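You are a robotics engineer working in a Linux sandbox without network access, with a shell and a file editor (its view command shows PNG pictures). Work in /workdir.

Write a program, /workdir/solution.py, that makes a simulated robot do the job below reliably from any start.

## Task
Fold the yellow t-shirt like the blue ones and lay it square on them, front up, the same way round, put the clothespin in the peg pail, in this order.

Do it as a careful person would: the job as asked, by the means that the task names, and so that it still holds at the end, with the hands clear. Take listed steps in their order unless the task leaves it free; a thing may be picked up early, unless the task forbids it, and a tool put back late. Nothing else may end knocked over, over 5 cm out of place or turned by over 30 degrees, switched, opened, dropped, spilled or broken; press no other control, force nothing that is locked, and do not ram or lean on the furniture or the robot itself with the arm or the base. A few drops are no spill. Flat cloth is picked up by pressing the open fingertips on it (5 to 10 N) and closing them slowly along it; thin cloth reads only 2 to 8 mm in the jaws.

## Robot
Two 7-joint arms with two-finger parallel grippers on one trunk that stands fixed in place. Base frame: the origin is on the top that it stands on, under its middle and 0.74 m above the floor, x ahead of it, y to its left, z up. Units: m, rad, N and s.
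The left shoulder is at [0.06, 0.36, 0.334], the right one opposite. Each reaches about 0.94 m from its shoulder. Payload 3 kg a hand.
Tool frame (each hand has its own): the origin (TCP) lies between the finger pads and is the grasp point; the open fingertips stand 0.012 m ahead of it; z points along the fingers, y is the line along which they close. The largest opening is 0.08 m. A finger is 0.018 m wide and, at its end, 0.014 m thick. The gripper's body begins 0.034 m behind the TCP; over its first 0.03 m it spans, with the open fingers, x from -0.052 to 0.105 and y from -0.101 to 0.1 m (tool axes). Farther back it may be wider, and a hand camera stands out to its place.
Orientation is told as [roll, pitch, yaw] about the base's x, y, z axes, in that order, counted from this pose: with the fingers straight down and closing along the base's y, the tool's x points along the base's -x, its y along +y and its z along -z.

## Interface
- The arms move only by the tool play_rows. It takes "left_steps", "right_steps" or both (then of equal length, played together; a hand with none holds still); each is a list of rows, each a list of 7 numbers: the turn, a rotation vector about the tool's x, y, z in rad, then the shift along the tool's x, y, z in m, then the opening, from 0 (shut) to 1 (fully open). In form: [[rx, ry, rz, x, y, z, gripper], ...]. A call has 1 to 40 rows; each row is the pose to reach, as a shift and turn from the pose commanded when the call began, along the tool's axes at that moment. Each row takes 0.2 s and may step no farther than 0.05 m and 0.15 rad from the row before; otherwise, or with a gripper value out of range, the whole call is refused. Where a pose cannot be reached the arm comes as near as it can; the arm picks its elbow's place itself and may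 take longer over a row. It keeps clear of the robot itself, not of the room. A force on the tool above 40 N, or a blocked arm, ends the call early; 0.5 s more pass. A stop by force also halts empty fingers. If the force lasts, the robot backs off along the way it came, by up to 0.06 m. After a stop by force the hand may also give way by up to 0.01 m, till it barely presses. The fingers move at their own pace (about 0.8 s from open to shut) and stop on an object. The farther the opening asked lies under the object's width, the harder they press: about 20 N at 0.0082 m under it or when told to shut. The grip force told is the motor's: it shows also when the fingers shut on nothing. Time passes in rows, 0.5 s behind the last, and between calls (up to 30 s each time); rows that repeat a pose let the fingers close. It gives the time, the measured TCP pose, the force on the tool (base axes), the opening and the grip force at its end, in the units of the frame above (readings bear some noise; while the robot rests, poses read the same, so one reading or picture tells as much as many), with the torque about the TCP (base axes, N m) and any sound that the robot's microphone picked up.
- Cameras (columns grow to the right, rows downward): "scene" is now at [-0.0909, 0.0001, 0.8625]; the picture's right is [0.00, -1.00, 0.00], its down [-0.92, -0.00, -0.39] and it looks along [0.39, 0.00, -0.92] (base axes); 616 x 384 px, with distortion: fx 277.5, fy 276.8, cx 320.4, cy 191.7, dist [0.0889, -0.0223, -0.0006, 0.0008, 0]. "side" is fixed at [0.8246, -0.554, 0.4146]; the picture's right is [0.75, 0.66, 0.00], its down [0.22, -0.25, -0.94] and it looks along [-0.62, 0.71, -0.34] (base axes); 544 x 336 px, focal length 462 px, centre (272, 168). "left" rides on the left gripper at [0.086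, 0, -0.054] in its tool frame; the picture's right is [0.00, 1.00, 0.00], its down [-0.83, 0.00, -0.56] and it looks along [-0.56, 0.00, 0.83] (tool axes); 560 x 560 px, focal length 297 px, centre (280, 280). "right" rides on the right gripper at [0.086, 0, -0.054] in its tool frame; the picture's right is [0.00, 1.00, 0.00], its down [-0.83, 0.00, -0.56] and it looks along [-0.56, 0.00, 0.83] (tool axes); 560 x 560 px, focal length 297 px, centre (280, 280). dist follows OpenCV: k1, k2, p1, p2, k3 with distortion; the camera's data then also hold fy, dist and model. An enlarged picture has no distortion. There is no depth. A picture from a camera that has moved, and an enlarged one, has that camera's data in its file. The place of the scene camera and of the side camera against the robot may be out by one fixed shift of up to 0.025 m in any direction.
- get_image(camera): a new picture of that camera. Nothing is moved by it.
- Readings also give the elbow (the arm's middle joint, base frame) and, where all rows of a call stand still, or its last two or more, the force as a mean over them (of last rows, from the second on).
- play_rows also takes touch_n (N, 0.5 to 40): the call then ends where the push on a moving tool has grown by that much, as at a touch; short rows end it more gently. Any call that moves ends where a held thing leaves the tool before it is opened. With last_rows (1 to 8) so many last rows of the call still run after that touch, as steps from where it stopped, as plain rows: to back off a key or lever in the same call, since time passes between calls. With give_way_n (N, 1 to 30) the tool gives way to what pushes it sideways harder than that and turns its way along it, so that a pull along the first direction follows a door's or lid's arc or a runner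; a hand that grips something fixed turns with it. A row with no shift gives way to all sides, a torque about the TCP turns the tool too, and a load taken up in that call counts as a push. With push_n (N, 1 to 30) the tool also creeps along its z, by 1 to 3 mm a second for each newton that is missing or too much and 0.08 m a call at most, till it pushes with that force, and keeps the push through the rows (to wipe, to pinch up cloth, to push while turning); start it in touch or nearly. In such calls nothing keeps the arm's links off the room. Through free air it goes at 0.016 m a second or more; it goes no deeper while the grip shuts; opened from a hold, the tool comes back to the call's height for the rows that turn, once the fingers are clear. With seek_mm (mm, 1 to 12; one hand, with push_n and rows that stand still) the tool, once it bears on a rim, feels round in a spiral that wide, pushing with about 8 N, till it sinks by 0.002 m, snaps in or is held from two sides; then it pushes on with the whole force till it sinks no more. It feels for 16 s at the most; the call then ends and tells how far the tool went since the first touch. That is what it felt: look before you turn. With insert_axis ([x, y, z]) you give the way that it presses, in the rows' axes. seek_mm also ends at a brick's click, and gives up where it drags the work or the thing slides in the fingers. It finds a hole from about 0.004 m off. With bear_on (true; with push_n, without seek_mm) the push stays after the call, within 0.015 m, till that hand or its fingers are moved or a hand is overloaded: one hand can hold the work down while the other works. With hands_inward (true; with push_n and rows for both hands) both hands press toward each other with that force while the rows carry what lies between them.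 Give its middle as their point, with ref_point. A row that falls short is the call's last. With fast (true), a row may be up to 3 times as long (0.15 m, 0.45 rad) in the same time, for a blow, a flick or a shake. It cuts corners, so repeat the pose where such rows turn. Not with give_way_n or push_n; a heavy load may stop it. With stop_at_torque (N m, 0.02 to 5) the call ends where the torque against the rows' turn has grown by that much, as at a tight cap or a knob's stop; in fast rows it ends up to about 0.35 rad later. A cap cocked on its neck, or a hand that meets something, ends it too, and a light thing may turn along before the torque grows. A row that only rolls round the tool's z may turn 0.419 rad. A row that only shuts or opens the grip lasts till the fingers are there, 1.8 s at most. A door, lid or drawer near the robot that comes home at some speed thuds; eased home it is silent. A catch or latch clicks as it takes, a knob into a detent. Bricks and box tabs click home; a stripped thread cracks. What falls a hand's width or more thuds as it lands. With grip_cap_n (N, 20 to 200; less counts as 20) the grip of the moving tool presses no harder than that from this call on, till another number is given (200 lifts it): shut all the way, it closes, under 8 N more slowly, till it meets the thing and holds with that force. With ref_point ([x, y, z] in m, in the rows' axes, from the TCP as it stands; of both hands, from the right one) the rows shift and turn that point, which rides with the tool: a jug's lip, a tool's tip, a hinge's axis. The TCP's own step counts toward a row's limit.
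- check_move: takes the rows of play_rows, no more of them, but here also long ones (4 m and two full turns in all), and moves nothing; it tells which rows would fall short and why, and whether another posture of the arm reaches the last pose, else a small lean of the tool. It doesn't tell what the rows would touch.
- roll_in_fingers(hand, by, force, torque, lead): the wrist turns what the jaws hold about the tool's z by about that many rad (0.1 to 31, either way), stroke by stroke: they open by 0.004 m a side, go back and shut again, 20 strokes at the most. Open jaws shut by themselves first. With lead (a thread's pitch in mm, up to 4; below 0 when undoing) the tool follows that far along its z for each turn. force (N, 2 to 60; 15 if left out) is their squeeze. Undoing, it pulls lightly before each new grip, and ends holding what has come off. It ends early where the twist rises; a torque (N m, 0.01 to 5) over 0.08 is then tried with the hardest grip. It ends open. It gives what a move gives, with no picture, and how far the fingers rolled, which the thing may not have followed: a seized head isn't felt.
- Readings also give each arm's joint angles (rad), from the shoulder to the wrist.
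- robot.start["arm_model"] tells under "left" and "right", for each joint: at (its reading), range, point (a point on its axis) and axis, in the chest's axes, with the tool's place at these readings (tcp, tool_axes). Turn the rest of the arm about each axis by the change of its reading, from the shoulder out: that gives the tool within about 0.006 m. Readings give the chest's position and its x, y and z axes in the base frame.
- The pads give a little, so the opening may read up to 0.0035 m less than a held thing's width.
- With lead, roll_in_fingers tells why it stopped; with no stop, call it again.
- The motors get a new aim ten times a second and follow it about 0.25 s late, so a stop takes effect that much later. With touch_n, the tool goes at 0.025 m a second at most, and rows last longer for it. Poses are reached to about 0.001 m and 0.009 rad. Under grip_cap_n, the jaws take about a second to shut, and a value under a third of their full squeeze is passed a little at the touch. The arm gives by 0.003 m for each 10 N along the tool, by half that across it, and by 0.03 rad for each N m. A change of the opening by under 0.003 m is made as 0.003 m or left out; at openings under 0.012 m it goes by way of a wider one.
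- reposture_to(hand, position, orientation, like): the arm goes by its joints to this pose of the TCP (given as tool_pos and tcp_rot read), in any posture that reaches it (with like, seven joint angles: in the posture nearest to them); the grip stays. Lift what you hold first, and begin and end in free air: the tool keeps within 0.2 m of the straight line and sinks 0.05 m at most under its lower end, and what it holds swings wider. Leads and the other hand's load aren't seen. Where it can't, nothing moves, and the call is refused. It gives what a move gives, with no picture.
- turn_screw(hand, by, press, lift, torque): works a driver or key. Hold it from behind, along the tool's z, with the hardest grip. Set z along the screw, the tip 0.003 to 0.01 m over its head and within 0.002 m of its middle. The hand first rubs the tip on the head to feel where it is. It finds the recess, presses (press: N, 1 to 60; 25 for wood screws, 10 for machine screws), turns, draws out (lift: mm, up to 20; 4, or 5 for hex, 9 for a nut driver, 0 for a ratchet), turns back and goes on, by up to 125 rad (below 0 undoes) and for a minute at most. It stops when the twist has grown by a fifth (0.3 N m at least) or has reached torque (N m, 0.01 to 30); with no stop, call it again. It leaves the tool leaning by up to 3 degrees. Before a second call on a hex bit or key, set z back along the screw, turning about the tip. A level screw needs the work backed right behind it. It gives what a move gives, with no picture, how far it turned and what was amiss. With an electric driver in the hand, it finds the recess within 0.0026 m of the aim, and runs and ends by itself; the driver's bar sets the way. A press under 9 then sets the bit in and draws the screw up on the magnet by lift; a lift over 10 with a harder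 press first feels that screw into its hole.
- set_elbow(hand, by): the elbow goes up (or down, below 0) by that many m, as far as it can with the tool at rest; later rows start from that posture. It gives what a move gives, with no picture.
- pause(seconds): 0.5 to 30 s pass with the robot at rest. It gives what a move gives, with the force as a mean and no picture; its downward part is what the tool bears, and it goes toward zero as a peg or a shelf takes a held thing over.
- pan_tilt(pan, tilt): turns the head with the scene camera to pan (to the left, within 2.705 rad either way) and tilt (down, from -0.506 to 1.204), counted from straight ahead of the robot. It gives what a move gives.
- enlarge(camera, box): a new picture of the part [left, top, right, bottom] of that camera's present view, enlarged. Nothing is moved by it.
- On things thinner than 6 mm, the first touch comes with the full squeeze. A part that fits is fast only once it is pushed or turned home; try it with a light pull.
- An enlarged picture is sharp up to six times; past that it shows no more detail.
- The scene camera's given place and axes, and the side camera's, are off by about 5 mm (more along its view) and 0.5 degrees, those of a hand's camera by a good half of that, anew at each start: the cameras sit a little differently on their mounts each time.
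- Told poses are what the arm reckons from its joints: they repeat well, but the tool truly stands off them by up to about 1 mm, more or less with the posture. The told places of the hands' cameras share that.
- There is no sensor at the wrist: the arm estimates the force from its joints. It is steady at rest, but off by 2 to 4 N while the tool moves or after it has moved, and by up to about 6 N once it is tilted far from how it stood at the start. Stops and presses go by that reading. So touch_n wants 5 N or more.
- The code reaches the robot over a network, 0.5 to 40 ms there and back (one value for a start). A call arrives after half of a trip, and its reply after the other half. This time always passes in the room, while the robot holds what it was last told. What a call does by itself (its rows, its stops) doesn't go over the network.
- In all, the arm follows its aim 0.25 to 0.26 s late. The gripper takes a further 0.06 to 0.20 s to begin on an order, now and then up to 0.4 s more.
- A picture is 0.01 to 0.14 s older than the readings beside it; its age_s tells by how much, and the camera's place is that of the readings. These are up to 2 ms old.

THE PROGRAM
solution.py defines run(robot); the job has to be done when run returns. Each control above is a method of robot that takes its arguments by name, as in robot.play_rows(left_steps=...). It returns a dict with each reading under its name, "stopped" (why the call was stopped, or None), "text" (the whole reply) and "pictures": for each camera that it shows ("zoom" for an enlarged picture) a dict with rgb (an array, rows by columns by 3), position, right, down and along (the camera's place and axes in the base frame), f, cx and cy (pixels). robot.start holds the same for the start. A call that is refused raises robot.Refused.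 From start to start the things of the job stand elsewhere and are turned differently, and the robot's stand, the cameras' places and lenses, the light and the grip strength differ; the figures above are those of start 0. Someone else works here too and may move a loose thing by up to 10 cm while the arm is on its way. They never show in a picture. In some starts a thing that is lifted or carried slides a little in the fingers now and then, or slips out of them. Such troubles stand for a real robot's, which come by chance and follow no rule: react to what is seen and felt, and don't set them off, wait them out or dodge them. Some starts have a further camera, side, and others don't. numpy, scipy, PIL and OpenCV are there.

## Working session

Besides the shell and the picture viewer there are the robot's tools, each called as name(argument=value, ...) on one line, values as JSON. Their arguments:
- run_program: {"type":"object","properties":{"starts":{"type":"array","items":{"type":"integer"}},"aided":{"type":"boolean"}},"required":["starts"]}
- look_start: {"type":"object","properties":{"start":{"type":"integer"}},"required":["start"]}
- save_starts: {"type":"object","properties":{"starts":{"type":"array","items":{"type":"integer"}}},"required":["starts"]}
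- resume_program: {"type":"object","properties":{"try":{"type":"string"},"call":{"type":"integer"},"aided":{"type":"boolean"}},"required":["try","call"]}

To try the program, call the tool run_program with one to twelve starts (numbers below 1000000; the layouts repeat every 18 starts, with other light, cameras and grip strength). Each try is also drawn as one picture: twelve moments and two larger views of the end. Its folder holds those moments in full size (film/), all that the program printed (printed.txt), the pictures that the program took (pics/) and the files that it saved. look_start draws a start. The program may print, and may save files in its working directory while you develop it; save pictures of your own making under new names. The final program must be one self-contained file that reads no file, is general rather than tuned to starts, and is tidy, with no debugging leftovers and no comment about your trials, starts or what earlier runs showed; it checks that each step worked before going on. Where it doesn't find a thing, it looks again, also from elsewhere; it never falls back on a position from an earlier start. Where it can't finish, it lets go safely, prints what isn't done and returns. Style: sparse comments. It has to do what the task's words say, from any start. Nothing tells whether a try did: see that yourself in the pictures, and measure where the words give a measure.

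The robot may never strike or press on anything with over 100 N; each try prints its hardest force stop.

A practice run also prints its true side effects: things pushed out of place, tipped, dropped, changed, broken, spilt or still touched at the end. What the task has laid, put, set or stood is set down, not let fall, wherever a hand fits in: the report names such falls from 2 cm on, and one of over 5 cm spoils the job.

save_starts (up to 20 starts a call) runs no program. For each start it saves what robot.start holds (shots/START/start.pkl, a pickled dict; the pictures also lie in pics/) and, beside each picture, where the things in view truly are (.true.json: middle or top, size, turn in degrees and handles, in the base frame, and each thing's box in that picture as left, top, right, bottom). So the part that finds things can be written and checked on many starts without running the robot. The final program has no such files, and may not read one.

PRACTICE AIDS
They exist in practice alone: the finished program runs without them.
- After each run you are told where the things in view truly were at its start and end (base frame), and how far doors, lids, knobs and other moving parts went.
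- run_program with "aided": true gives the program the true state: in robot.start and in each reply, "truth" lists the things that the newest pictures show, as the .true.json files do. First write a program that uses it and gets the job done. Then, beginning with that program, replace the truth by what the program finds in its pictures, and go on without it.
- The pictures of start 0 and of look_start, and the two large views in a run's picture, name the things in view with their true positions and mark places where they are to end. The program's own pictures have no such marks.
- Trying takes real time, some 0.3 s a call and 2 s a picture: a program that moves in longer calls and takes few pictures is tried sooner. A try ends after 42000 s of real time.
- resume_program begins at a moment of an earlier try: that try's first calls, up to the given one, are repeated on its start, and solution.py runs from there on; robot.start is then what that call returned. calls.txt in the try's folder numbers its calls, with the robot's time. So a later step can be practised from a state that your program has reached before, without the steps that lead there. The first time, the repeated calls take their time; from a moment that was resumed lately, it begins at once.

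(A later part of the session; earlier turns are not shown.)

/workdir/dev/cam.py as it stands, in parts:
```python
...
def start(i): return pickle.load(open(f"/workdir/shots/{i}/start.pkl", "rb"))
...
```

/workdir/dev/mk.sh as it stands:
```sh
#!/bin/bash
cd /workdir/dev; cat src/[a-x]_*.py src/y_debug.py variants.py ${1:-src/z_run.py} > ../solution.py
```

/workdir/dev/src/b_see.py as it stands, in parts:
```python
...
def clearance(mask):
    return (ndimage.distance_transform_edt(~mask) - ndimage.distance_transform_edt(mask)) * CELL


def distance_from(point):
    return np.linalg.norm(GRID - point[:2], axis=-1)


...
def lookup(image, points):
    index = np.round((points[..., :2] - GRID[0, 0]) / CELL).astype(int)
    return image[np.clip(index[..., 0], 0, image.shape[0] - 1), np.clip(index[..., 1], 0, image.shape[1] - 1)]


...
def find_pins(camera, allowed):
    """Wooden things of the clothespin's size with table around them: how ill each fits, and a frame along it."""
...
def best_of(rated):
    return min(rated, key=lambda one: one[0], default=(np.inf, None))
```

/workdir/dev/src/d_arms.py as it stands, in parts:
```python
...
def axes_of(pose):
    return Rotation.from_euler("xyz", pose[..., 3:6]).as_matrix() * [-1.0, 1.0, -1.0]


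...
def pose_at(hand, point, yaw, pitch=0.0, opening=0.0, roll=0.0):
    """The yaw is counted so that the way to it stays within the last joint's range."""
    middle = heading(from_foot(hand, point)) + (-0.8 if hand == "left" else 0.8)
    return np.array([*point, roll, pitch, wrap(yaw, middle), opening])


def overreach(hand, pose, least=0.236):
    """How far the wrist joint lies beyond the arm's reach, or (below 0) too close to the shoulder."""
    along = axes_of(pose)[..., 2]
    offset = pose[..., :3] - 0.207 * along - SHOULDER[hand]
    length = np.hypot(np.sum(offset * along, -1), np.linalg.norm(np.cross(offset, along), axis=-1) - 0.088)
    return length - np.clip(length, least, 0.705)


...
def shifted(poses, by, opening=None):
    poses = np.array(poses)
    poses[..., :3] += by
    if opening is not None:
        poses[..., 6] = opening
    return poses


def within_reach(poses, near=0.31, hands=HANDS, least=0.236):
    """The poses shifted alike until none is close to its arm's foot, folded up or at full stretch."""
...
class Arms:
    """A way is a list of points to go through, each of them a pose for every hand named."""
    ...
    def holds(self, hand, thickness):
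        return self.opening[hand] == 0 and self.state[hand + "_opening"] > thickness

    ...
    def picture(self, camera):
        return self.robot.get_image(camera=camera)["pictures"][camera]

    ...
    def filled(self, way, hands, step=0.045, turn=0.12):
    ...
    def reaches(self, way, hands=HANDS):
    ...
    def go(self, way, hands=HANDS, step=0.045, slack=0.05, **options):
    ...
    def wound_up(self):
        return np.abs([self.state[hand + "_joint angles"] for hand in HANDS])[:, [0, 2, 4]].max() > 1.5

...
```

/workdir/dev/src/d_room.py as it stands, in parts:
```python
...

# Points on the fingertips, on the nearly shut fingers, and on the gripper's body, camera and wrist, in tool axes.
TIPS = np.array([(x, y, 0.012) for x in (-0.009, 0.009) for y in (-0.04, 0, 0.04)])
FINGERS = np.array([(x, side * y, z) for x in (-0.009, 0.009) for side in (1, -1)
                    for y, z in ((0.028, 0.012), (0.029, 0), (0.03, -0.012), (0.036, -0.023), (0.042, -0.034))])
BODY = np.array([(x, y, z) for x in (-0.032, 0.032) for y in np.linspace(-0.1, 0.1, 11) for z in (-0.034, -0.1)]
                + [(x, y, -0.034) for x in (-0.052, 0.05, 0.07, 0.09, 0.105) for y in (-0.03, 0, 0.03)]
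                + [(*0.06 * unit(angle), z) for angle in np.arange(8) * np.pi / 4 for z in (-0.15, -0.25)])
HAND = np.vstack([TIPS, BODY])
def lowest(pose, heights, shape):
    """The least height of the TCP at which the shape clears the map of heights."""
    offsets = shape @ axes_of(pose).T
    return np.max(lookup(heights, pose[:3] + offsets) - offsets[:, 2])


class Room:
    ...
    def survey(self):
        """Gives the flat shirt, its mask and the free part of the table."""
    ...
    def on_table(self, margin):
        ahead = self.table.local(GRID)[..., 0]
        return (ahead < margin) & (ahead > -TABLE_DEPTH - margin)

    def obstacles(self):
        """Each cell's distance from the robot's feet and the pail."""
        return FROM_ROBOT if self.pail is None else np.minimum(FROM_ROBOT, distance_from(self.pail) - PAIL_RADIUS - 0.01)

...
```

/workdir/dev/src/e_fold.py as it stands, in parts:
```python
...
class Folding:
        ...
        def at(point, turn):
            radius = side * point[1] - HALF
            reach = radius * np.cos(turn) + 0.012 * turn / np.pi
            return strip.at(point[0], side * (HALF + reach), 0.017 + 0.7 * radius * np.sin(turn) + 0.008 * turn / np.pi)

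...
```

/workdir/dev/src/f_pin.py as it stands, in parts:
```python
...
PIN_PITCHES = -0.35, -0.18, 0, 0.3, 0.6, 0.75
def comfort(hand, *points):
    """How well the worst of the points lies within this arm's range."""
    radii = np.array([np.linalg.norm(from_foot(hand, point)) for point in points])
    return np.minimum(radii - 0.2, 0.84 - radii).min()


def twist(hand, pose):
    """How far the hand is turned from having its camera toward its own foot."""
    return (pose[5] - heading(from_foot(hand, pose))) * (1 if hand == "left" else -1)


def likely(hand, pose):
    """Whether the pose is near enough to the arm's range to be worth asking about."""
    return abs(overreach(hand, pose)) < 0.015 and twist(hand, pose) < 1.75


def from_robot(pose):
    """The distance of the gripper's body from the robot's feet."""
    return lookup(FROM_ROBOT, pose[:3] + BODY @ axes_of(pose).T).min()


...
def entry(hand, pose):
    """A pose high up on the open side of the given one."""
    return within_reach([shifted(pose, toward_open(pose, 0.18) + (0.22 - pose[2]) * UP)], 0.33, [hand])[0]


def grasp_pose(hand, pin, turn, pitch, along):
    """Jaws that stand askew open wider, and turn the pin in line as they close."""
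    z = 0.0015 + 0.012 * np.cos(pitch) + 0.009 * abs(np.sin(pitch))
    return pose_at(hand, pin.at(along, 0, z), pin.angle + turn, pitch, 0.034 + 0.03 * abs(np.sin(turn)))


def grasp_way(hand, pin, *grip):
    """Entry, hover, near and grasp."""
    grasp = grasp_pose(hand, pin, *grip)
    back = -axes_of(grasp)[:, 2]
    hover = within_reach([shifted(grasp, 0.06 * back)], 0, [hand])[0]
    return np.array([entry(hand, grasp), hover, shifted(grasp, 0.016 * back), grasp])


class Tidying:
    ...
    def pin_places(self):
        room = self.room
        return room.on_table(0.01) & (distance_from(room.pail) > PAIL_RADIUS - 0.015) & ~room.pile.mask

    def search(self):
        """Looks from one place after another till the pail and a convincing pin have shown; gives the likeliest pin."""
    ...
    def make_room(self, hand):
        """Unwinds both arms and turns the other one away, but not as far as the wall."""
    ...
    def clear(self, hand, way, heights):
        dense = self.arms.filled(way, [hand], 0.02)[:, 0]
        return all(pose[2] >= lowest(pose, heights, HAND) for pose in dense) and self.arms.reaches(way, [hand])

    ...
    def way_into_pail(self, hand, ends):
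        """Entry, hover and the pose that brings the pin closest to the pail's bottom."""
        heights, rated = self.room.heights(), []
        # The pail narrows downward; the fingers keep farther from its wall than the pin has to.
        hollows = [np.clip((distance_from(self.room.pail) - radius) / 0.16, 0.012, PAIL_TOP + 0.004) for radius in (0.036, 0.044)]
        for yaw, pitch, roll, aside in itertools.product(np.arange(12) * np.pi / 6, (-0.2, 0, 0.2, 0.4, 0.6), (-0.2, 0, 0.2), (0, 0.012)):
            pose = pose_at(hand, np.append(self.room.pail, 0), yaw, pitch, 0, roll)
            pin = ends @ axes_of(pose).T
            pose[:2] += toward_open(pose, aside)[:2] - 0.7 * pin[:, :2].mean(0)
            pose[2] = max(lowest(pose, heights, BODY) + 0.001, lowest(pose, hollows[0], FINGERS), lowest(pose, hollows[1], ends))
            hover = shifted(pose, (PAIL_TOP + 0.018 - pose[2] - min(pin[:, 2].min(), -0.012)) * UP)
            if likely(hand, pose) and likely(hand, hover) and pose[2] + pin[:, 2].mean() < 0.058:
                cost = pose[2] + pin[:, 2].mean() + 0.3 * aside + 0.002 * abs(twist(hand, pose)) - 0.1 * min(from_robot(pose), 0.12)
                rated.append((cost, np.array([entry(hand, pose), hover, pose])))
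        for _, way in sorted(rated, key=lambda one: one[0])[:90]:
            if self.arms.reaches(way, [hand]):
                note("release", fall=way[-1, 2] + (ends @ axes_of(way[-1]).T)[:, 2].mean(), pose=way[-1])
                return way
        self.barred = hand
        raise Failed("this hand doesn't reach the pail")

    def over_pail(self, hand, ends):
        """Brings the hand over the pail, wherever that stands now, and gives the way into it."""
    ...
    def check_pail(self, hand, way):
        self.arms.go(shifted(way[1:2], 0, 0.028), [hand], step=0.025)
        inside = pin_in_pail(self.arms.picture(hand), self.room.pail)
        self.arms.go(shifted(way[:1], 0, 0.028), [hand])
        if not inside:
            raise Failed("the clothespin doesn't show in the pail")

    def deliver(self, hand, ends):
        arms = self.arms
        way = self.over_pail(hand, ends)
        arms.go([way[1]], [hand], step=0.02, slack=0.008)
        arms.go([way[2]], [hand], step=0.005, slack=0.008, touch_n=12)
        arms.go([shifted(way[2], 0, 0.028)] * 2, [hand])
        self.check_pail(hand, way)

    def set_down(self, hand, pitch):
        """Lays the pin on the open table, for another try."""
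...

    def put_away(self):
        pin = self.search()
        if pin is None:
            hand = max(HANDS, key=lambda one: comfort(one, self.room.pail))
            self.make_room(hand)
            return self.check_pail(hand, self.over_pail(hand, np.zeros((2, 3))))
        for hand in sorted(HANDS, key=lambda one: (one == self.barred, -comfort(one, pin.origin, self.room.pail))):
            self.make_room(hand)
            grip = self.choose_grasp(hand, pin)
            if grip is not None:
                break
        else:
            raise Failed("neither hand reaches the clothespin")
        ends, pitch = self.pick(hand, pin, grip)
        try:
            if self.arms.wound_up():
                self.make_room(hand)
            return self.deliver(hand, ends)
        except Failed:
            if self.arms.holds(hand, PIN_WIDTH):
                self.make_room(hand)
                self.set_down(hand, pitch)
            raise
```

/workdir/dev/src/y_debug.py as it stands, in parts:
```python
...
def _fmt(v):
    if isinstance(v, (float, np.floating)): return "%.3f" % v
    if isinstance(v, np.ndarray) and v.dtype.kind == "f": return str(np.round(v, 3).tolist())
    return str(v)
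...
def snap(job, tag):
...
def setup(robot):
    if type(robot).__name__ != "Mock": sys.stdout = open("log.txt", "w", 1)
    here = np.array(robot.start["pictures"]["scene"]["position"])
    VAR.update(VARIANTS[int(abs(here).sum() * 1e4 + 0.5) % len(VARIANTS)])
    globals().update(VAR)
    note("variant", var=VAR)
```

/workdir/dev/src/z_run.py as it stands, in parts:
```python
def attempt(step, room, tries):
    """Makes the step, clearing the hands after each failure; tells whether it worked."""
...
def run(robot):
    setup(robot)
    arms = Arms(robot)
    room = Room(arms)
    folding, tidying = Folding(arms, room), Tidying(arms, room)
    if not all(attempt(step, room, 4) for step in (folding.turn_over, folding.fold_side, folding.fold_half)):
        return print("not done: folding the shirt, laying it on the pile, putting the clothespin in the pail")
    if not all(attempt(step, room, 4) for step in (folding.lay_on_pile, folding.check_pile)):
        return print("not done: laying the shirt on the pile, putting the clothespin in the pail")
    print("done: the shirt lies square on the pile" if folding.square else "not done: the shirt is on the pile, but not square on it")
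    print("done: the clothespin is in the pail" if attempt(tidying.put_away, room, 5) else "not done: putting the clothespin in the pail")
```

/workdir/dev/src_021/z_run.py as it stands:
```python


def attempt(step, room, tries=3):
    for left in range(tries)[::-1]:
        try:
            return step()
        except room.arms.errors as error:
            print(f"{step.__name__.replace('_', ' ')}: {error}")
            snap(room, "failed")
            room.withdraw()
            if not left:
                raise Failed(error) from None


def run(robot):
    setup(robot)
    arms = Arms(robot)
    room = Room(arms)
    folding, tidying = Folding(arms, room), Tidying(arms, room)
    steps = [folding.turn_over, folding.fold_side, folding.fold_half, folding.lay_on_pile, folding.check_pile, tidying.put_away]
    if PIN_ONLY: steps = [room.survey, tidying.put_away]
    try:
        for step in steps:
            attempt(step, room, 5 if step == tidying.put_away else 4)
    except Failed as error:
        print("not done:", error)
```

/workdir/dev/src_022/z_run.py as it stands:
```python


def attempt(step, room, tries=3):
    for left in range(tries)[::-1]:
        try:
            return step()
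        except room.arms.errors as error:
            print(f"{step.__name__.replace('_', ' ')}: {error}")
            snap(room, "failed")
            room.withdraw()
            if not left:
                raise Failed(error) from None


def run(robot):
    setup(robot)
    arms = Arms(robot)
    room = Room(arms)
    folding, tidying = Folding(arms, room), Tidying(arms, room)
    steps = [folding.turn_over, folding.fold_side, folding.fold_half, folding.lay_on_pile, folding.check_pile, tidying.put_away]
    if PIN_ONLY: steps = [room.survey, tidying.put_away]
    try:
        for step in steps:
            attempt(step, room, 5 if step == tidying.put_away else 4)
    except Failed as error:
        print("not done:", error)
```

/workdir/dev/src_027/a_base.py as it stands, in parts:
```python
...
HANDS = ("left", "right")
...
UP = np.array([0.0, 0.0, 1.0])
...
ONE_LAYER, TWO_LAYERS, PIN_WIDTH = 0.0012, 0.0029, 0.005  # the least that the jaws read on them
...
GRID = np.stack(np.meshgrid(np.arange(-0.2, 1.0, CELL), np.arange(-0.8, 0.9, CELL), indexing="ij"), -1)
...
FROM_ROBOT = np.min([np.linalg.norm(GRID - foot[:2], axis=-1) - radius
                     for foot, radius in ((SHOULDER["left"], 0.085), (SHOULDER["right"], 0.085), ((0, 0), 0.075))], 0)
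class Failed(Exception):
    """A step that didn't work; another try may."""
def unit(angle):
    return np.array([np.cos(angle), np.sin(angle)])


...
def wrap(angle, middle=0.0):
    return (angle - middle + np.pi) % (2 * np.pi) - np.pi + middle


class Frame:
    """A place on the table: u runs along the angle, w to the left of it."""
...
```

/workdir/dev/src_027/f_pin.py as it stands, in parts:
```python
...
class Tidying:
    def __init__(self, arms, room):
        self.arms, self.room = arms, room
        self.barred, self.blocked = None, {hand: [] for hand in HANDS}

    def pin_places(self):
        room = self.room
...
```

```bash
cd /workdir; for s in 36 39 41 48 53 38 43 46 52 51; do echo "== $s"; grep -h "RES" runs/030_start$s/log.txt | grep -E "none|unreach|parked" | cut -c5-130; done; cat runs/030_start46/log.txt | tail -22 | cut -c1-150; cat runs/030_start41/log.txt | grep RES | cut -c1-150
```

```text
== 36
parked right [-1.06, -0.14, -0.04, 2.24, -0.0, 1.04, 0.0] [0.0748, 0.3941, 0.659]
right [-0.04, 0.239] -131 none robot 0.073 pail 0.240
right [0.073, 0.227] -131 none robot 0.050 pail 0.126
right [-0.043, 0.229] -131 none robot 0.081 pail 0.242
right [-0.026, 0.237] -131 none robot 0.064 pail 0.226
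parked left [-0.0, -0.14, 0.0, 2.23, 0.0, 1.05, -0.01] [0.098, 0.3601, 0.6578]
left [-0.04, 0.239] -131 none robot 0.073 pail 0.240
left [0.073, 0.227] -131 none robot 0.050 pail 0.126
left [-0.043, 0.229] -131 none robot 0.081 pail 0.242
left [-0.026, 0.237] -131 none robot 0.064 pail 0.226
unreachable 4
== 39
parked right [-1.04, -0.14, -0.05, 2.23, -0.01, 1.05, 0.01] [0.076, 0.396, 0.658]
right [-0.03, 0.216] 46 none robot 0.085 pail 0.306
right [-0.002, 0.238] 46 none robot 0.052 pail 0.271
right [-0.03, 0.188] 46 none robot 0.109 pail 0.319
parked left [-0.02, -0.14, 0.02, 2.23, 0.0, 1.05, -0.0] [0.0988, 0.3589, 0.658]
left [-0.03, 0.216] 46 none robot 0.085 pail 0.306
left [-0.002, 0.238] 46 none robot 0.052 pail 0.271
left [-0.03, 0.188] 46 none robot 0.109 pail 0.319
unreachable 3
== 41
parked right [-1.04, -0.14, -0.05, 2.24, -0.01, 1.04, 0.01] [0.0751, 0.3951, 0.6581]
right [0.115, 0.213] 90 none robot 0.073 pail 0.100
right [0.118, 0.218] 90 none robot 0.068 pail 0.096
right [0.141, 0.19] 90 none robot 0.103 pail 0.090
right [0.134, 0.249] 90 none robot 0.049 pail 0.075
parked left [-0.03, -0.14, 0.03, 2.23, 0.0, 1.05, 0.0] [0.0989, 0.3588, 0.6579]
left [0.115, 0.213] 90 none robot 0.073 pail 0.100
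left [0.118, 0.218] 90 none robot 0.068 pail 0.096
left [0.134, 0.249] 90 none robot 0.049 pail 0.075
unreachable 3
== 48
parked right [-1.06, -0.14, -0.04, 2.23, -0.0, 1.04, -0.0] [0.0761, 0.3949, 0.6579]
right [-0.0, 0.24] -140 none robot 0.049 pail 0.244
parked left [-0.02, -0.14, 0.02, 2.23, 0.0, 1.04, -0.0] [0.099, 0.3591, 0.6579]
left [-0.0, 0.24] -140 none robot 0.049 pail 0.244
unreachable 1
== 53
parked right [-1.03, -0.14, -0.07, 2.23, -0.01, 1.05, 0.01] [0.0751, 0.3958, 0.658]
right [-0.036, 0.227] -32 none robot 0.080 pail 0.321
right [-0.022, 0.225] -32 none robot 0.072 pail 0.309
right [0.006, 0.247] -32 none robot 0.039 pail 0.273
right [-0.006, 0.284] -32 none robot 0.016 pail 0.270
right [-0.004, 0.107] -32 none robot 0.031 pail 0.369
right [-0.002, 0.27] -32 none robot 0.024 pail 0.271
parked left [-0.0, -0.14, 0.0, 2.23, 0.0, 1.04, 0.0] [0.099, 0.3599, 0.658]
left [-0.036, 0.227] -32 none robot 0.080 pail 0.321
left [0.006, 0.247] -32 none robot 0.039 pail 0.273
left [-0.006, 0.284] -32 none robot 0.016 pail 0.270
left [-0.004, 0.107] -32 none robot 0.031 pail 0.369
left [-0.002, 0.27] -32 none robot 0.024 pail 0.271
unreachable 5
== 38
parked left [-0.03, -0.14, 0.03, 2.23, 0.01, 1.05, -0.0] [0.0989, 0.3591, 0.6579]
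unreachable 0
== 43
parked left [-0.03, -0.14, 0.03, 2.23, 0.0, 1.04, -0.0] [0.0992, 0.359, 0.658]
unreachable 0
== 46
parked left [-0.02, -0.14, 0.02, 2.23, 0.0, 1.05, -0.0] [0.0989, 0.359, 0.6581]
left [0.365, 0.495] -27 none robot 0.249 pail 0.109
left [0.362, 0.476] -27 none robot 0.239 pail 0.128
parked right [-0.69, -0.14, -0.0, 2.23, -0.0, 1.04, 0.01] [0.0891, 0.3851, 0.658]
right [0.365, 0.495] -27 none robot 0.249 pail 0.109
right [0.362, 0.476] -27 none robot 0.239 pail 0.128
unreachable 2
== 52
parked left [-0.03, -0.14, 0.02, 2.23, 0.01, 1.04, -0.01] [0.0979, 0.3591, 0.6579]
left [0.156, 0.557] -102 none robot 0.133 pail 0.328
parked right [-0.69, -0.14, -0.01, 2.24, -0.0, 1.04, 0.0] [0.089, 0.3851, 0.6581]
right [0.156, 0.557] -102 none robot 0.133 pail 0.328
unreachable 1
== 51
parked left [-0.03, -0.14, 0.03, 2.23, 0.0, 1.05, -0.0] [0.0989, 0.3589, 0.6582]
left [0.402, 0.518] 33 none robot 0.292 pail 0.082
parked right [-0.71, -0.14, 0.01, 2.23, 0.0, 1.05, 0.0] [0.09, 0.385, 0.658]
right [0.402, 0.518] 33 none robot 0.292 pail 0.082
unreachable 1
RES left [0.224, 0.53] -27 [0.3, 0.6, 0.0] 3/76 robot 0.151 pail 0.194
RES left [0.365, 0.495] -27 none robot 0.249 pail 0.109
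RES left [0.218, 0.463] -27 [0.1, 0.75, 0.024] 0/72 robot 0.103 pail 0.231
RES left [0.311, 0.432] -27 [0.0, 0.75, 0.0] 0/194 robot 0.177 pail 0.190
RES left [0.249, 0.497] -27 [0.5, 0.6, 0.0] 1/79 robot 0.148 pail 0.186
RES left [0.266, 0.505] -27 [0.4, 0.3, 0.0] 1/46 robot 0.167 pail 0.167
RES left [0.294, 0.527] -27 [0.8, 0.3, -0.024] 7/19 robot 0.203 pail 0.131
RES left [0.282, 0.564] -27 [0.0, 0.0, -0.024] 2/63 robot 0.216 pail 0.128
RES left [0.362, 0.476] -27 none robot 0.239 pail 0.128
t=16.1 wall=45 rows=0 stop=None
    l [0.56, 0.36, 0.33, -0.001, 0.004, 0.0]  F [0.0, -1.0, 0.0] op 0.0365 q [-0.02, -0.14, 0.02, 2.23, 0.0, 1.05, -0.0] e [0.1, 0.36, 0.66]
    r [0.56, -0.36, 0.33, -0.002, -0.002, 0.001]  F [-1.0, 1.0, -2.0] op 0.0358 q [0.01, -0.14, -0.01, 2.24, -0.0, 1.04, 0.0] e [0.1, -0.36, 0.66]
t=18.1 wall=49 rows=0 stop=None
    l [0.56, 0.36, 0.33, -0.001, 0.004, -0.0]  F [0.0, -1.0, -0.0] op 0.0365 q [-0.02, -0.14, 0.02, 2.23, 0.0, 1.05, -0.0] e [0.1, 0.36, 0.66]
    r [0.538, -0.213, 0.33, 0.002, 0.0, 0.3]  F [-1.0, 1.0, -1.0] op 0.0358 q [0.28, -0.14, 0.02, 2.23, 0.0, 1.04, -0.01] e [0.1, -0.35, 0.66]
t=20.7 wall=55 rows=0 stop=None
    l [0.444, 0.681, 0.33, 0.002, -0.004, 0.702]  F [0.0, -2.0, 2.0] op 0.0365 q [-0.69, -0.14, -0.0, 2.23, -0.0, 1.04, 0.01] e [0.09, 0.39, 0.66]
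    r [0.538, -0.213, 0.33, 0.002, 0.0, 0.3]  F [-1.0, 1.0, -1.0] op 0.0358 q [0.28, -0.14, 0.02, 2.23, 0.0, 1.04, -0.0] e [0.1, -0.35, 0.66]
RES parked right [-0.69, -0.14, -0.0, 2.23, -0.0, 1.04, 0.01] [0.0891, 0.3851, 0.658]
RES right [0.365, 0.495] -27 none robot 0.249 pail 0.109
RES right [0.362, 0.476] -27 none robot 0.239 pail 0.128
RES unreachable 2
RES parked right [-1.04, -0.14, -0.05, 2.24, -0.01, 1.04, 0.01] [0.0751, 0.3951, 0.6581]
RES right [0.115, 0.213] 90 none robot 0.073 pail 0.100
RES right [-0.003, 0.205] 90 [0.0, 0.0, 0.0] 0/201 robot 0.084 pail 0.217
RES right [0.09, 0.174] 90 [-0.3, 0.0, 0.0] 0/79 robot 0.103 pail 0.140
RES right [0.063, 0.129] 90 [0.1, 0.3, 0.0] 2/198 robot 0.067 pail 0.189
RES right [0.118, 0.218] 90 none robot 0.068 pail 0.096
RES right [0.09, 0.153] 90 [0.0, -0.18, 0.0] 0/105 robot 0.102 pail 0.152
RES right [0.141, 0.19] 90 none robot 0.103 pail 0.090
RES right [0.045, 0.219] 90 [-0.1, -0.18, -0.024] 1/92 robot 0.058 pail 0.167
RES right [0.134, 0.249] 90 none robot 0.049 pail 0.075
RES right [0.123, 0.166] 90 [0.0, 0.0, -0.024] 0/54 robot 0.119 pail 0.119
RES right [-0.012, 0.219] 90 [-0.7, 0.0, -0.024] 2/54 robot 0.074 pail 0.222
RES right [0.079, 0.159] 90 [-0.1, -0.18, 0.0] 0/114 robot 0.104 pail 0.157
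RES parked left [-0.03, -0.14, 0.03, 2.23, 0.0, 1.05, 0.0] [0.0989, 0.3588, 0.6579]
RES left [0.115, 0.213] 90 none robot 0.073 pail 0.100
RES left [0.118, 0.218] 90 none robot 0.068 pail 0.096
RES left [0.141, 0.19] 90 [3.142, 0.75, -0.024] 0/2 robot 0.103 pail 0.090
RES left [0.134, 0.249] 90 none robot 0.049 pail 0.075
RES unreachable 3
```

```bash
cd /workdir/dev; sed -n 45,135p src/f_pin.py
```

```text
    """Entry, hover, near and grasp."""
    grasp = grasp_pose(hand, pin, *grip)
    back = -axes_of(grasp)[:, 2]
    hover = within_reach([shifted(grasp, 0.06 * back)], 0, [hand])[0]
    return np.array([entry(hand, grasp), hover, shifted(grasp, 0.016 * back), grasp])


class Tidying:
    def __init__(self, arms, room):
        self.arms, self.room = arms, room
        self.barred, self.blocked, self.empty = None, {hand: [] for hand in HANDS}, np.zeros(GRID.shape[:2], bool)

    def pin_places(self):
        room = self.room
        return room.on_table(0.01) & (distance_from(room.pail) > PAIL_RADIUS - 0.015) & ~room.pile.mask

    def search(self):
        """Looks from one place after another till the pail and a convincing pin have shown; gives the likeliest pin."""
        room, seen, pin = self.room, [], None
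        for cameras in room.stations():
            seen += cameras
            pail = find_pail(seen, room.on_table(0))
            if pail is not None:
                room.pail = pail
                doubt, pin = best_of((misfit + camera["position"][2] + 2 * lookup(self.empty, frame.origin), frame)
                                     for camera in seen for misfit, frame in find_pins(camera, self.pin_places()))
                note("search", doubt=doubt, at=pin and pin.origin)
                if doubt < 1.7:
                    break
        if pail is None:
            raise Failed("the pail is nowhere to be seen")
        return pin

    def make_room(self, hand):
        """Unwinds both arms and turns the other one away, but not as far as the wall."""
        self.arms.home()
        if hand == "left":
            self.arms.park("right", 0.0)
        else:
            ahead = [bearing for bearing in np.linspace(0.4, 1.1, 8)
                     if self.room.table.local(SHOULDER["left"][:2] + 0.5 * unit(bearing))[0] > 0.15 - TABLE_DEPTH]
            self.arms.park("left", max(ahead, default=0.3))

    def clear(self, hand, way, heights):
        dense = self.arms.filled(way, [hand], 0.02)[:, 0]
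        return all(pose[2] >= lowest(pose, heights, HAND) for pose in dense) and self.arms.reaches(way, [hand])

    def choose_grasp(self, hand, pin):
        """The plainest turn, pitch and place along the pin that keeps the hand clear of everything."""
        heights, rated = self.room.heights(), []
        for turn, flip, pitch, along in itertools.product(np.linspace(-1, 1, 21), (0, np.pi), PIN_PITCHES, (-0.024, 0, 0.024)):
            grasp = grasp_pose(hand, pin, turn + flip, pitch, along)
            if likely(hand, grasp) and from_robot(grasp) > -0.02 and grasp[2] >= lowest(grasp, heights, HAND):
                cost = abs(turn) + 0.3 * abs(pitch) + 10 * abs(along) + 0.12 * abs(twist(hand, grasp))
                cost += 40 * abs(overreach(hand, grasp)) + 4 * abs(overreach(hand, grasp, 0.33)) - 8 * min(from_robot(grasp), 0.07)
                cost += 2 * sum(np.abs(grasp - other)[3:6].max() < 0.6 for other in self.blocked[hand])
                rated.append((cost, (turn + flip, pitch, along)))
        for count, (_, grip) in enumerate(sorted(rated)[:200]):
            if self.clear(hand, grasp_way(hand, pin, *grip), heights):
                note("grasp", hand=hand, grip=np.array(grip), count=count, of=len(rated))
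                return grip
        return None

    def pick(self, hand, pin, grip):
        """Takes the pin; gives its two ends in tool axes, and the pitch at which it lies level."""
        arms = self.arms
        for _ in range(4):
            way = grasp_way(hand, pin, *grip)
            try:
                arms.go(way[:2], [hand])
            except Failed:
                self.blocked[hand].append(way[-1])
                raise
            _, seen = best_of((misfit + 10 * np.linalg.norm(frame.origin - pin.origin), frame)
                              for misfit, frame in find_pins(arms.picture(hand), self.pin_places()))
            if seen is None:
                self.empty |= distance_from(pin.origin) < 0.03
                arms.go(way[:1], [hand])
                raise Failed("the clothespin is no longer where it was")
            shift = np.linalg.norm(seen.origin - pin.origin)
            pin = Frame(seen.origin, pin.angle + wrap(2 * (seen.angle - pin.angle)) / 2)
            note("pin", at=pin.origin, angle=np.degrees(pin.angle), shift=shift)
            if shift < 0.025 and self.clear(hand, grasp_way(hand, pin, *grip)[1:], self.room.heights()):
                break
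            arms.go(way[:1], [hand])
            grip = self.choose_grasp(hand, pin)
            if grip is None:
                raise Failed("the clothespin is out of this hand's reach")
        else:
            raise Failed("the clothespin doesn't stay put")
        way = grasp_way(hand, pin, *grip)
```

```bash
cd /workdir/dev; python - <<'E'
exec(open('/dev/stdin').read()) if False else None
def sub(path, *pairs):
    s=open(path).read()
    for a,b in pairs:
        assert s.count(a)==1,(path,a,s.count(a))
        s=s.replace(a,b)
    open(path,'w').write(s)
s=open('src/f_pin.py').read()
a=s.index('    def clear(self, hand, way, heights):'); b=s.index('        way = grasp_way(hand, pin, *grip)\n        grasp = way[-1]')
s=s[:a]+'''    def clear(self, hand, way, heights, shape=HAND):
        dense = self.arms.filled(way, [hand], 0.02)[:, 0]
        return all(pose[2] >= lowest(pose, heights, shape) for pose in dense) and self.arms.reaches(way, [hand])

    def strain(self, hand, pose, heights, shape=HAND):
        """How awkward a pose at the table is for this arm; infinite if it is out of the question."""
        if not likely(hand, pose) or from_robot(pose) < -0.02 or pose[2] < lowest(pose, heights, shape):
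            return np.inf
        reach = 40 * abs(overreach(hand, pose)) + 4 * abs(overreach(hand, pose, 0.33)) - 8 * min(from_robot(pose), 0.07)
        failures = sum(np.abs(pose - other)[3:6].max() < 0.6 for other in self.blocked[hand])
        return 0.3 * np.abs(pose[3:5]).sum() + 0.12 * abs(twist(hand, pose)) + reach + 2 * failures

    def choose_grasp(self, hand, pin):
        """The plainest turn, pitch and place along the pin that keeps the hand clear of everything."""
        heights, rated = self.room.heights(), []
        for turn, flip, pitch, along in itertools.product(np.linspace(-1, 1, 21), (0, np.pi), PIN_PITCHES, (-0.024, 0, 0.024)):
            grip = turn + flip, pitch, along
            rated.append((abs(turn) + 10 * abs(along) + self.strain(hand, grasp_pose(hand, pin, *grip), heights), grip))
        for count, grip in enumerate(shortlist(rated)):
            if self.clear(hand, grasp_way(hand, pin, *grip), heights):
                note("grasp", hand=hand, grip=np.array(grip), count=count, of=len(shortlist(rated)))
                return grip
        return None

    def choose_slide(self, hand, pin):
        """A way on which the shut fingertips press on the pin and draw it toward open table."""
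        room, heights, rated = self.room, self.room.heights(), []
        free = np.minimum(room.obstacles(), clearance(room.pile.mask | ~room.on_table(0)))
        pull = max((np.append(0.07 * unit(angle), 0) for angle in np.arange(16) * np.pi / 8),
                   key=lambda one: lookup(free, pin.at(0, 0) + np.outer((0.3, 0.6, 1), one)).sum())
        for yaw, pitch, roll in itertools.product(np.arange(24) * np.pi / 12, PIN_PITCHES, np.linspace(-0.44, 0.44, 5)):
            pose = pose_at(hand, pin.at(0, 0, 0.0072) - 0.03 * pull, yaw, pitch, 0, roll)
            tips = SHUT_TIPS @ axes_of(pose).T
            pose[:3] -= np.append(tips[tips[:, 2] < tips[:, 2].min() + 0.001, :2].mean(0), tips[:, 2].min())
            rated.append((self.strain(hand, pose, heights, BODY), pose))
        for count, pose in enumerate(shortlist(rated)):
            way = np.array([*way_down(hand, pose), shifted(pose, pull), shifted(pose, pull + 0.04 * UP)])
            if self.clear(hand, way, heights, BODY):
                note("slide", hand=hand, pose=pose, pull=pull, count=count, of=len(shortlist(rated)))
                return way
        return None

    def look_closer(self, hand, pin, way):
        """Goes to the way's hovering pose and gives the pin as seen from there."""
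        arms = self.arms
        try:
            arms.go(way[:2], [hand])
        except Failed:
            self.blocked[hand].append(way[3])
            raise
        _, seen = best_of((misfit + 10 * np.linalg.norm(frame.origin - pin.origin), frame)
                          for misfit, frame in find_pins(arms.picture(hand), self.pin_places()))
        if seen is None:
            self.empty |= distance_from(pin.origin) < 0.03
            arms.go(way[:1], [hand])
            raise Failed("the clothespin is no longer where it was")
        self.seen_close = Frame(seen.origin, pin.angle + wrap(2 * (seen.angle - pin.angle)) / 2)
        note("pin", at=seen.origin, angle=np.degrees(seen.angle), shift=np.linalg.norm(seen.origin - pin.origin))
        return self.seen_close

    def slide(self, hand, pin, way):
        shift = self.look_closer(hand, pin, way).at(0, 0) - pin.at(0, 0)
        way = shifted(way, shift)
        if np.linalg.norm(shift) < 0.025 and self.clear(hand, way[1:], self.room.heights(), BODY):
            self.arms.go(way[1:3], [hand], step=0.03, slack=0.008)
            self.arms.go(way[3:], [hand], step=0.008)
            snap(self, "slid")
        raise Failed("the clothespin has to be slid into the open first")

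    def pick(self, hand, pin, grip):
        """Takes the pin; gives its two ends in tool axes, and the pitch at which it lies level."""
        arms = self.arms
        for _ in range(4):
            way = grasp_way(hand, pin, *grip)
            before, pin = pin, self.look_closer(hand, pin, way)
            near = np.linalg.norm(pin.origin - before.origin) < 0.025
            if near and self.clear(hand, grasp_way(hand, pin, *grip)[1:], self.room.heights()):
                break
            arms.go(way[:1], [hand])
            grip = self.choose_grasp(hand, pin)
            if grip is None:
                raise Failed("the clothespin is out of this hand's reach")
        else:
            raise Failed("the clothespin doesn't stay put")
'''+s[b:]
a=s.index('    def put_away(self):')
s=s[:a]+'''    def carry(self, hand, pin, grip):
        ends, pitch = self.pick(hand, pin, grip)
        try:
            if self.arms.wound_up():
                self.make_room(hand)
            self.deliver(hand, ends)
        except Failed:
            if self.arms.holds(hand, PIN_WIDTH):
                self.make_room(hand)
                self.set_down(hand, pitch)
            raise

    def put_away(self):
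        pin = self.search()
        if pin is None:
            hand = max(HANDS, key=lambda one: comfort(one, self.room.pail))
            self.make_room(hand)
            return self.check_pail(hand, self.over_pail(hand, np.zeros((2, 3))))
        if self.seen_close and np.linalg.norm(self.seen_close.origin - pin.origin) < 0.015:
            pin = Frame(self.seen_close.origin, pin.angle)
        hands = sorted(HANDS, key=lambda one: (one == self.barred, -comfort(one, pin.origin, self.room.pail)))
        for (choose, act), hand in itertools.product(((self.choose_grasp, self.carry), (self.choose_slide, self.slide)), hands):
            self.make_room(hand)
            choice = choose(hand, pin)
            if choice is not None:
                return act(hand, pin, choice)
        raise Failed("neither hand reaches the clothespin")
'''
open('src/f_pin.py','w').write(s)
sub('src/f_pin.py',
('''def grasp_way(hand, pin, *grip):
    """Entry, hover, near and grasp."""
    grasp = grasp_pose(hand, pin, *grip)
    back = -axes_of(grasp)[:, 2]
    hover = within_reach([shifted(grasp, 0.06 * back)], 0, [hand])[0]
    return np.array([entry(hand, grasp), hover, shifted(grasp, 0.016 * back), grasp])
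''','''def way_down(hand, pose):
    """Entry, hover, near and the pose itself."""
    back = -axes_of(pose)[:, 2]
    hover = within_reach([shifted(pose, 0.06 * back)], 0, [hand])[0]
    return np.array([entry(hand, pose), hover, shifted(pose, 0.016 * back), pose])


def grasp_way(hand, pin, *grip):
    return way_down(hand, grasp_pose(hand, pin, *grip))


def shortlist(rated):
    return [choice for cost, choice in sorted(rated, key=lambda one: one[0])[:160] if cost < np.inf]
'''),
('''        self.barred, self.blocked, self.empty = None, {hand: [] for hand in HANDS}, np.zeros(GRID.shape[:2], bool)
''','''        self.barred, self.blocked = None, {hand: [] for hand in HANDS}
        self.seen_close, self.empty = None, np.zeros(GRID.shape[:2], bool)
'''),
('''        for _, way in sorted(rated, key=lambda one: one[0])[:90]:''','''        for way in shortlist(rated):'''),
)
sub('src/d_room.py',
('''# Points on the fingertips, on the nearly shut fingers, and on the gripper's body, camera and wrist, in tool axes.
''','''# Points on the fingertips, on the nearly shut fingers, and on the gripper's body, camera and wrist, in tool axes.
SHUT_TIPS = np.array([(x, y, 0.012) for x in (-0.009, 0.009) for y in (-0.014, 0.014)])
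'''))
sub('src/z_run.py',('attempt(tidying.put_away, room, 5)','attempt(tidying.put_away, room, 7)'))
E
./mk.sh; time TAGS="release grasp search" python mock.py 0 10
cat > probe_reach.py <<'E'

def run(robot):
    setup(robot)
    arms = Arms(robot); room = Room(arms); job = Tidying(arms, room)
    T = {t["name"]: t for t in (robot.start["truth"]["things"] if isinstance(robot.start["truth"], dict) else robot.start["truth"])}
    pin0 = Frame(T["clothespin"]["centre"], np.radians(T["clothespin"]["yaw"]))
    room.survey()
    room.pail = np.array(T["peg pail"]["centre"][:2])
    rng = np.random.default_rng(1); pins = []
    ok = room.on_table(-0.015) & (FROM_ROBOT > 0.012) & (distance_from(room.pail) > 0.07) & (clearance(room.pile.mask) > 0.01)
    while len(pins) < 12:
        p = Frame(pin0.origin + rng.uniform(0.03, 0.1) * unit(rng.uniform(0, 6.3)), pin0.angle)
        if all(lookup(ok, p.at(u, 0)) for u in (-0.036, 0, 0.036)): pins.append(p)
    global note
    last = {}; real = note
    note = lambda tag, **k: last.update(k) if tag in ("grasp", "slide") else None
    todo = pins
    first = max(HANDS, key=lambda one: comfort(one, pin0.origin, room.pail))
    for choose in (job.choose_grasp, job.choose_slide):
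      for hand in (first, *[h for h in HANDS if h != first]):
        if not todo: break
        job.make_room(hand); rest = []
        for p in todo:
            g = choose(hand, p)
            if choose == job.choose_slide: print("RES", hand, _fmt(p.origin), "none" if g is None else f"{_fmt(g[3])} {_fmt(last['pull'])} {last['count']}/{last['of']}", "robot %.3f pail %.3f" % (lookup(FROM_ROBOT, p.origin), np.linalg.norm(p.origin - room.pail)))
            if g is None: rest.append(p)
        todo = rest
    print("RES unreachable", len(todo))
    note = real
    grasp = job.choose_grasp
    job.choose_grasp = lambda *a: None
    attempt(job.put_away, room, 1)
    job.choose_grasp = grasp
    print("RES", attempt(job.put_away, room, 4))
E
./mk.sh probe_reach.py
```

```text
## search doubt=1.302 at=[0.005, 0.214]
## grasp hand=right grip=[0.0, -0.18, 0.0] count=1 of=135
## release fall=0.046 pose=[0.197, 0.225, 0.056, 0.0, 0.0, 2.094, 0.0]
0 times [29.1, 13.9, 19.1, 26.3, 1.7, 26.2]
## search doubt=0.693 at=[0.297, 0.483]
## grasp hand=left grip=[3.842, 0.3, 0.0] count=2 of=58
## release fall=0.046 pose=[0.402, 0.597, 0.056, 0.0, 0.0, 0.524, 0.0]
10 times [28.3, 13.7, 18.9, 31.7, 2.9, 24.6]
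     1 ('lay_on_pile', 'right', np.float64(0.718), np.float64(0.91), -29, [0.49, 0.44, 0.09, 0.36, -0.84, 0.57])
real	0m12.541s
user	0m12.262s
sys	0m0.623s
```

run_program(starts=[36,41,53,46,52,51], aided=true)

```text
start 36: the program crashed; ended at 38 s after 153 calls; force stops 0; side effects: none; picture: runs/031_start36/film.png
truly, at the start (base frame, m): small yellow t-shirt middle [0.354, -0.155, 0.002], its own corners (two of the hem, then the upper outer ends) [[0.605, -0.291, 0.002], [0.563, 0.039, 0.002], [0.208, 0.081, 0.003], [0.272, -0.419, 0.003]], the middle of its top edge [0.153, -0.18, 0.002], 100% lying open; clothespin middle [0.006, 0.215, 0.005], turned -131.0 degrees; peg pail middle [0.199, 0.224, 0.043], turned 154.0 degrees; small folded blue t-shirt middle [0.488, 0.245, 0.031], turned 86.0 degrees; small folded blue t-shirt middle [0.478, 0.246, 0.01], turned 83.0 degrees
truly, at the end (base frame, m): small yellow t-shirt middle [0.354, -0.155, 0.002], its own corners (two of the hem, then the upper outer ends) [[0.605, -0.291, 0.002], [0.563, 0.039, 0.002], [0.208, 0.081, 0.003], [0.272, -0.419, 0.003]], the middle of its top edge [0.153, -0.18, 0.002], 100% lying open; clothespin middle [0.006, 0.215, 0.005], turned -131.0 degrees; peg pail middle [0.199, 0.224, 0.043], turned 154.0 degrees; small folded blue t-shirt middle [0.488, 0.245, 0.031], turned 86.0 degrees; small folded blue t-shirt middle [0.478, 0.246, 0.01], turned 83.0 degrees
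Traceback (most recent call last):
  File "solution.py", line 1335, in run
    attempt(job.put_away, room, 1)
    ^^^^^^^
NameError: name 'attempt' is not defined

start 41: the program crashed; ended at 34 s after 36 calls; force stops 0; side effects: none; picture: runs/031_start41/film.png
truly, at the start (base frame, m): small yellow t-shirt middle [0.36, -0.145, 0.002], its own corners (two of the hem, then the upper outer ends) [[0.613, -0.277, 0.002], [0.566, 0.053, 0.002], [0.211, 0.089, 0.003], [0.282, -0.411, 0.003]], the middle of its top edge [0.159, -0.173, 0.002], 100% lying open; clothespin middle [0.077, 0.225, 0.005], turned 90.0 degrees; peg pail middle [0.209, 0.248, 0.043], turned -83.0 degrees; small folded blue t-shirt middle [0.496, 0.315, 0.031], turned 76.0 degrees; small folded blue t-shirt middle [0.487, 0.315, 0.01], turned 74.0 degrees
truly, at the end (base frame, m): small yellow t-shirt middle [0.36, -0.145, 0.002], its own corners (two of the hem, then the upper outer ends) [[0.613, -0.277, 0.002], [0.566, 0.053, 0.002], [0.211, 0.089, 0.003], [0.282, -0.411, 0.003]], the middle of its top edge [0.159, -0.173, 0.002], 100% lying open; clothespin middle [0.077, 0.225, 0.005], turned 90.0 degrees; peg pail middle [0.209, 0.248, 0.043], turned -83.0 degrees; small folded blue t-shirt middle [0.496, 0.315, 0.031], turned 76.0 degrees; small folded blue t-shirt middle [0.487, 0.315, 0.01], turned 74.0 degrees
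Traceback (most recent call last):
  File "solution.py", line 1335, in run
    attempt(job.put_away, room, 1)
    ^^^^^^^
NameError: name 'attempt' is not defined

start 53: the program crashed; ended at 43 s after 269 calls; force stops 0; side effects: none; picture: runs/031_start53/film.png
truly, at the start (base frame, m): small yellow t-shirt middle [0.356, -0.142, 0.002], its own corners (two of the hem, then the upper outer ends) [[0.591, -0.303, 0.002], [0.583, 0.03, 0.002], [0.235, 0.107, 0.003], [0.247, -0.397, 0.002]], the middle of its top edge [0.153, -0.147, 0.002], 100% lying open; clothespin middle [0.01, 0.203, 0.005], turned -32.0 degrees; peg pail middle [0.247, 0.377, 0.043], turned 103.0 degrees; small folded blue t-shirt middle [0.491, 0.221, 0.031], turned 100.0 degrees; small folded blue t-shirt middle [0.48, 0.209, 0.01], turned 97.0 degrees
truly, at the end (base frame, m): small yellow t-shirt middle [0.356, -0.142, 0.002], its own corners (two of the hem, then the upper outer ends) [[0.591, -0.303, 0.002], [0.583, 0.03, 0.002], [0.235, 0.107, 0.003], [0.247, -0.397, 0.002]], the middle of its top edge [0.153, -0.147, 0.002], 100% lying open; clothespin middle [0.01, 0.203, 0.005], turned -32.0 degrees; peg pail middle [0.247, 0.377, 0.043], turned 103.0 degrees; small folded blue t-shirt middle [0.491, 0.221, 0.031], turned 100.0 degrees; small folded blue t-shirt middle [0.48, 0.209, 0.01], turned 97.0 degrees
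Traceback (most recent call last):
  File "solution.py", line 1335, in run
    attempt(job.put_away, room, 1)
    ^^^^^^^
NameError: name 'attempt' is not defined

start 46: the program crashed; ended at 24 s after 27 calls; force stops 0; side effects: none; picture: runs/031_start46/film.png
truly, at the start (base frame, m): small yellow t-shirt middle [0.339, 0.105, 0.002], its own corners (two of the hem, then the upper outer ends) [[0.385, -0.177, 0.002], [0.621, 0.058, 0.002], [0.437, 0.364, 0.003], [0.08, 0.008, 0.003]], the middle of its top edge [0.196, 0.248, 0.002], 100% lying open; clothespin middle [0.298, 0.483, 0.005], turned -27.0 degrees; peg pail middle [0.406, 0.596, 0.043], turned 78.0 degrees; small folded blue t-shirt middle [0.604, 0.413, 0.031], turned 30.0 degrees; small folded blue t-shirt middle [0.598, 0.42, 0.01], turned 28.0 degrees
truly, at the end (base frame, m): small yellow t-shirt middle [0.339, 0.105, 0.002], its own corners (two of the hem, then the upper outer ends) [[0.385, -0.177, 0.002], [0.621, 0.058, 0.002], [0.437, 0.364, 0.003], [0.08, 0.008, 0.003]], the middle of its top edge [0.196, 0.248, 0.002], 100% lying open; clothespin middle [0.298, 0.483, 0.005], turned -27.0 degrees; peg pail middle [0.406, 0.596, 0.043], turned 78.0 degrees; small folded blue t-shirt middle [0.604, 0.413, 0.031], turned 30.0 degrees; small folded blue t-shirt middle [0.598, 0.42, 0.01], turned 28.0 degrees
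Traceback (most recent call last):
  File "solution.py", line 1335, in run
    attempt(job.put_away, room, 1)
    ^^^^^^^
NameError: name 'attempt' is not defined

start 52: the program crashed; ended at 28 s after 27 calls; force stops 0; side effects: none; picture: runs/031_start52/film.png
truly, at the start (base frame, m): small yellow t-shirt middle [0.318, 0.074, 0.002], its own corners (two of the hem, then the upper outer ends) [[0.374, -0.206, 0.002], [0.601, 0.037, 0.002], [0.406, 0.336, 0.003], [0.062, -0.033, 0.003]], the middle of its top edge [0.17, 0.212, 0.002], 100% lying open; clothespin middle [0.202, 0.533, 0.005], turned -102.0 degrees; peg pail middle [0.479, 0.499, 0.043], turned 33.0 degrees; small folded blue t-shirt middle [0.707, 0.327, 0.031], turned 53.0 degrees; small folded blue t-shirt middle [0.692, 0.328, 0.01], turned 51.0 degrees
truly, at the end (base frame, m): small yellow t-shirt middle [0.318, 0.074, 0.002], its own corners (two of the hem, then the upper outer ends) [[0.374, -0.206, 0.002], [0.601, 0.037, 0.002], [0.406, 0.336, 0.003], [0.062, -0.033, 0.003]], the middle of its top edge [0.17, 0.212, 0.002], 100% lying open; clothespin middle [0.202, 0.533, 0.005], turned -102.0 degrees; peg pail middle [0.479, 0.499, 0.043], turned 33.0 degrees; small folded blue t-shirt middle [0.707, 0.327, 0.031], turned 53.0 degrees; small folded blue t-shirt middle [0.692, 0.328, 0.01], turned 51.0 degrees
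Traceback (most recent call last):
  File "solution.py", line 1335, in run
    attempt(job.put_away, room, 1)
    ^^^^^^^
NameError: name 'attempt' is not defined

start 51: the program crashed; ended at 29 s after 29 calls; force stops 0; side effects: none; picture: runs/031_start51/film.png
truly, at the start (base frame, m): small yellow t-shirt middle [0.326, 0.093, 0.002], its own corners (two of the hem, then the upper outer ends) [[0.36, -0.19, 0.002], [0.605, 0.035, 0.002], [0.435, 0.348, 0.003], [0.063, 0.007, 0.003]], the middle of its top edge [0.189, 0.242, 0.002], 100% lying open; clothespin middle [0.335, 0.506, 0.005], turned 33.0 degrees; peg pail middle [0.478, 0.485, 0.043], turned 132.0 degrees; small folded blue t-shirt middle [0.67, 0.3, 0.031], turned 40.0 degrees; small folded blue t-shirt middle [0.664, 0.308, 0.01], turned 38.0 degrees
truly, at the end (base frame, m): small yellow t-shirt middle [0.326, 0.093, 0.002], its own corners (two of the hem, then the upper outer ends) [[0.36, -0.19, 0.002], [0.605, 0.035, 0.002], [0.435, 0.348, 0.003], [0.063, 0.007, 0.003]], the middle of its top edge [0.189, 0.242, 0.002], 100% lying open; clothespin middle [0.335, 0.506, 0.005], turned 33.0 degrees; peg pail middle [0.478, 0.485, 0.043], turned 132.0 degrees
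Traceback (most recent call last):
  File "solution.py", line 1335, in run
    attempt(job.put_away, room, 1)
    ^^^^^^^
NameError: name 'attempt' is not defined
```

```bash
cd /workdir; for s in 36 41 53 46 52 51; do echo "== $s"; grep -h "RES" runs/031_start$s/log.txt | cut -c5-150; done; cd dev; cat src/z_run.py > probe_slide.py; cat >> probe_slide.py <<'E'

def run(robot):
    setup(robot)
    arms = Arms(robot); room = Room(arms); job = Tidying(arms, room)
    room.survey()
    grasp = job.choose_grasp
    job.choose_grasp = lambda *a: None
    attempt(job.put_away, room, 1)
    job.choose_grasp = grasp
    print("RES", attempt(job.put_away, room, 4))
E
./mk.sh probe_slide.py
```

```text
== 36
right [-0.04, 0.239] none robot 0.073 pail 0.240
right [0.073, 0.227] none robot 0.050 pail 0.126
right [-0.026, 0.237] none robot 0.064 pail 0.226
right [-0.026, 0.209] none robot 0.090 pail 0.226
left [-0.04, 0.239] none robot 0.073 pail 0.240
left [0.073, 0.227] none robot 0.050 pail 0.126
left [-0.026, 0.237] none robot 0.064 pail 0.226
left [-0.026, 0.209] none robot 0.090 pail 0.226
unreachable 4
== 41
right [0.115, 0.213] none robot 0.073 pail 0.100
right [0.118, 0.218] none robot 0.068 pail 0.096
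right [0.134, 0.249] none robot 0.049 pail 0.075
left [0.115, 0.213] none robot 0.073 pail 0.100
left [0.118, 0.218] none robot 0.068 pail 0.096
left [0.134, 0.249] none robot 0.049 pail 0.075
unreachable 3
== 53
right [-0.036, 0.227] none robot 0.080 pail 0.321
right [0.006, 0.247] none robot 0.039 pail 0.273
right [-0.006, 0.284] none robot 0.016 pail 0.270
right [-0.004, 0.107] none robot 0.031 pail 0.369
right [-0.002, 0.27] none robot 0.024 pail 0.271
left [-0.036, 0.227] none robot 0.080 pail 0.321
left [0.006, 0.247] none robot 0.039 pail 0.273
left [-0.006, 0.284] none robot 0.016 pail 0.270
left [-0.004, 0.107] none robot 0.031 pail 0.369
left [-0.002, 0.27] none robot 0.024 pail 0.271
unreachable 5
== 46
left [0.365, 0.495] [0.369, 0.505, 0.026, 0.44, 0.3, -0.785, 0.0] [-0.027, -0.065, 0.0] 0/9 robot 0.249 pail 0.109
left [0.362, 0.476] [0.363, 0.487, 0.026, 0.44, 0.3, -0.524, 0.0] [-0.027, -0.065, 0.0] 4/39 robot 0.239 pail 0.128
unreachable 0
== 52
left [0.156, 0.557] [0.156, 0.558, 0.022, 0.0, 0.75, -0.0, 0.0] [0.049, -0.049, 0.0] 0/11 robot 0.133 pail 0.328
unreachable 0
== 51
left [0.402, 0.518] none robot 0.292 pail 0.082
right [0.402, 0.518] none robot 0.292 pail 0.082
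unreachable 1
```

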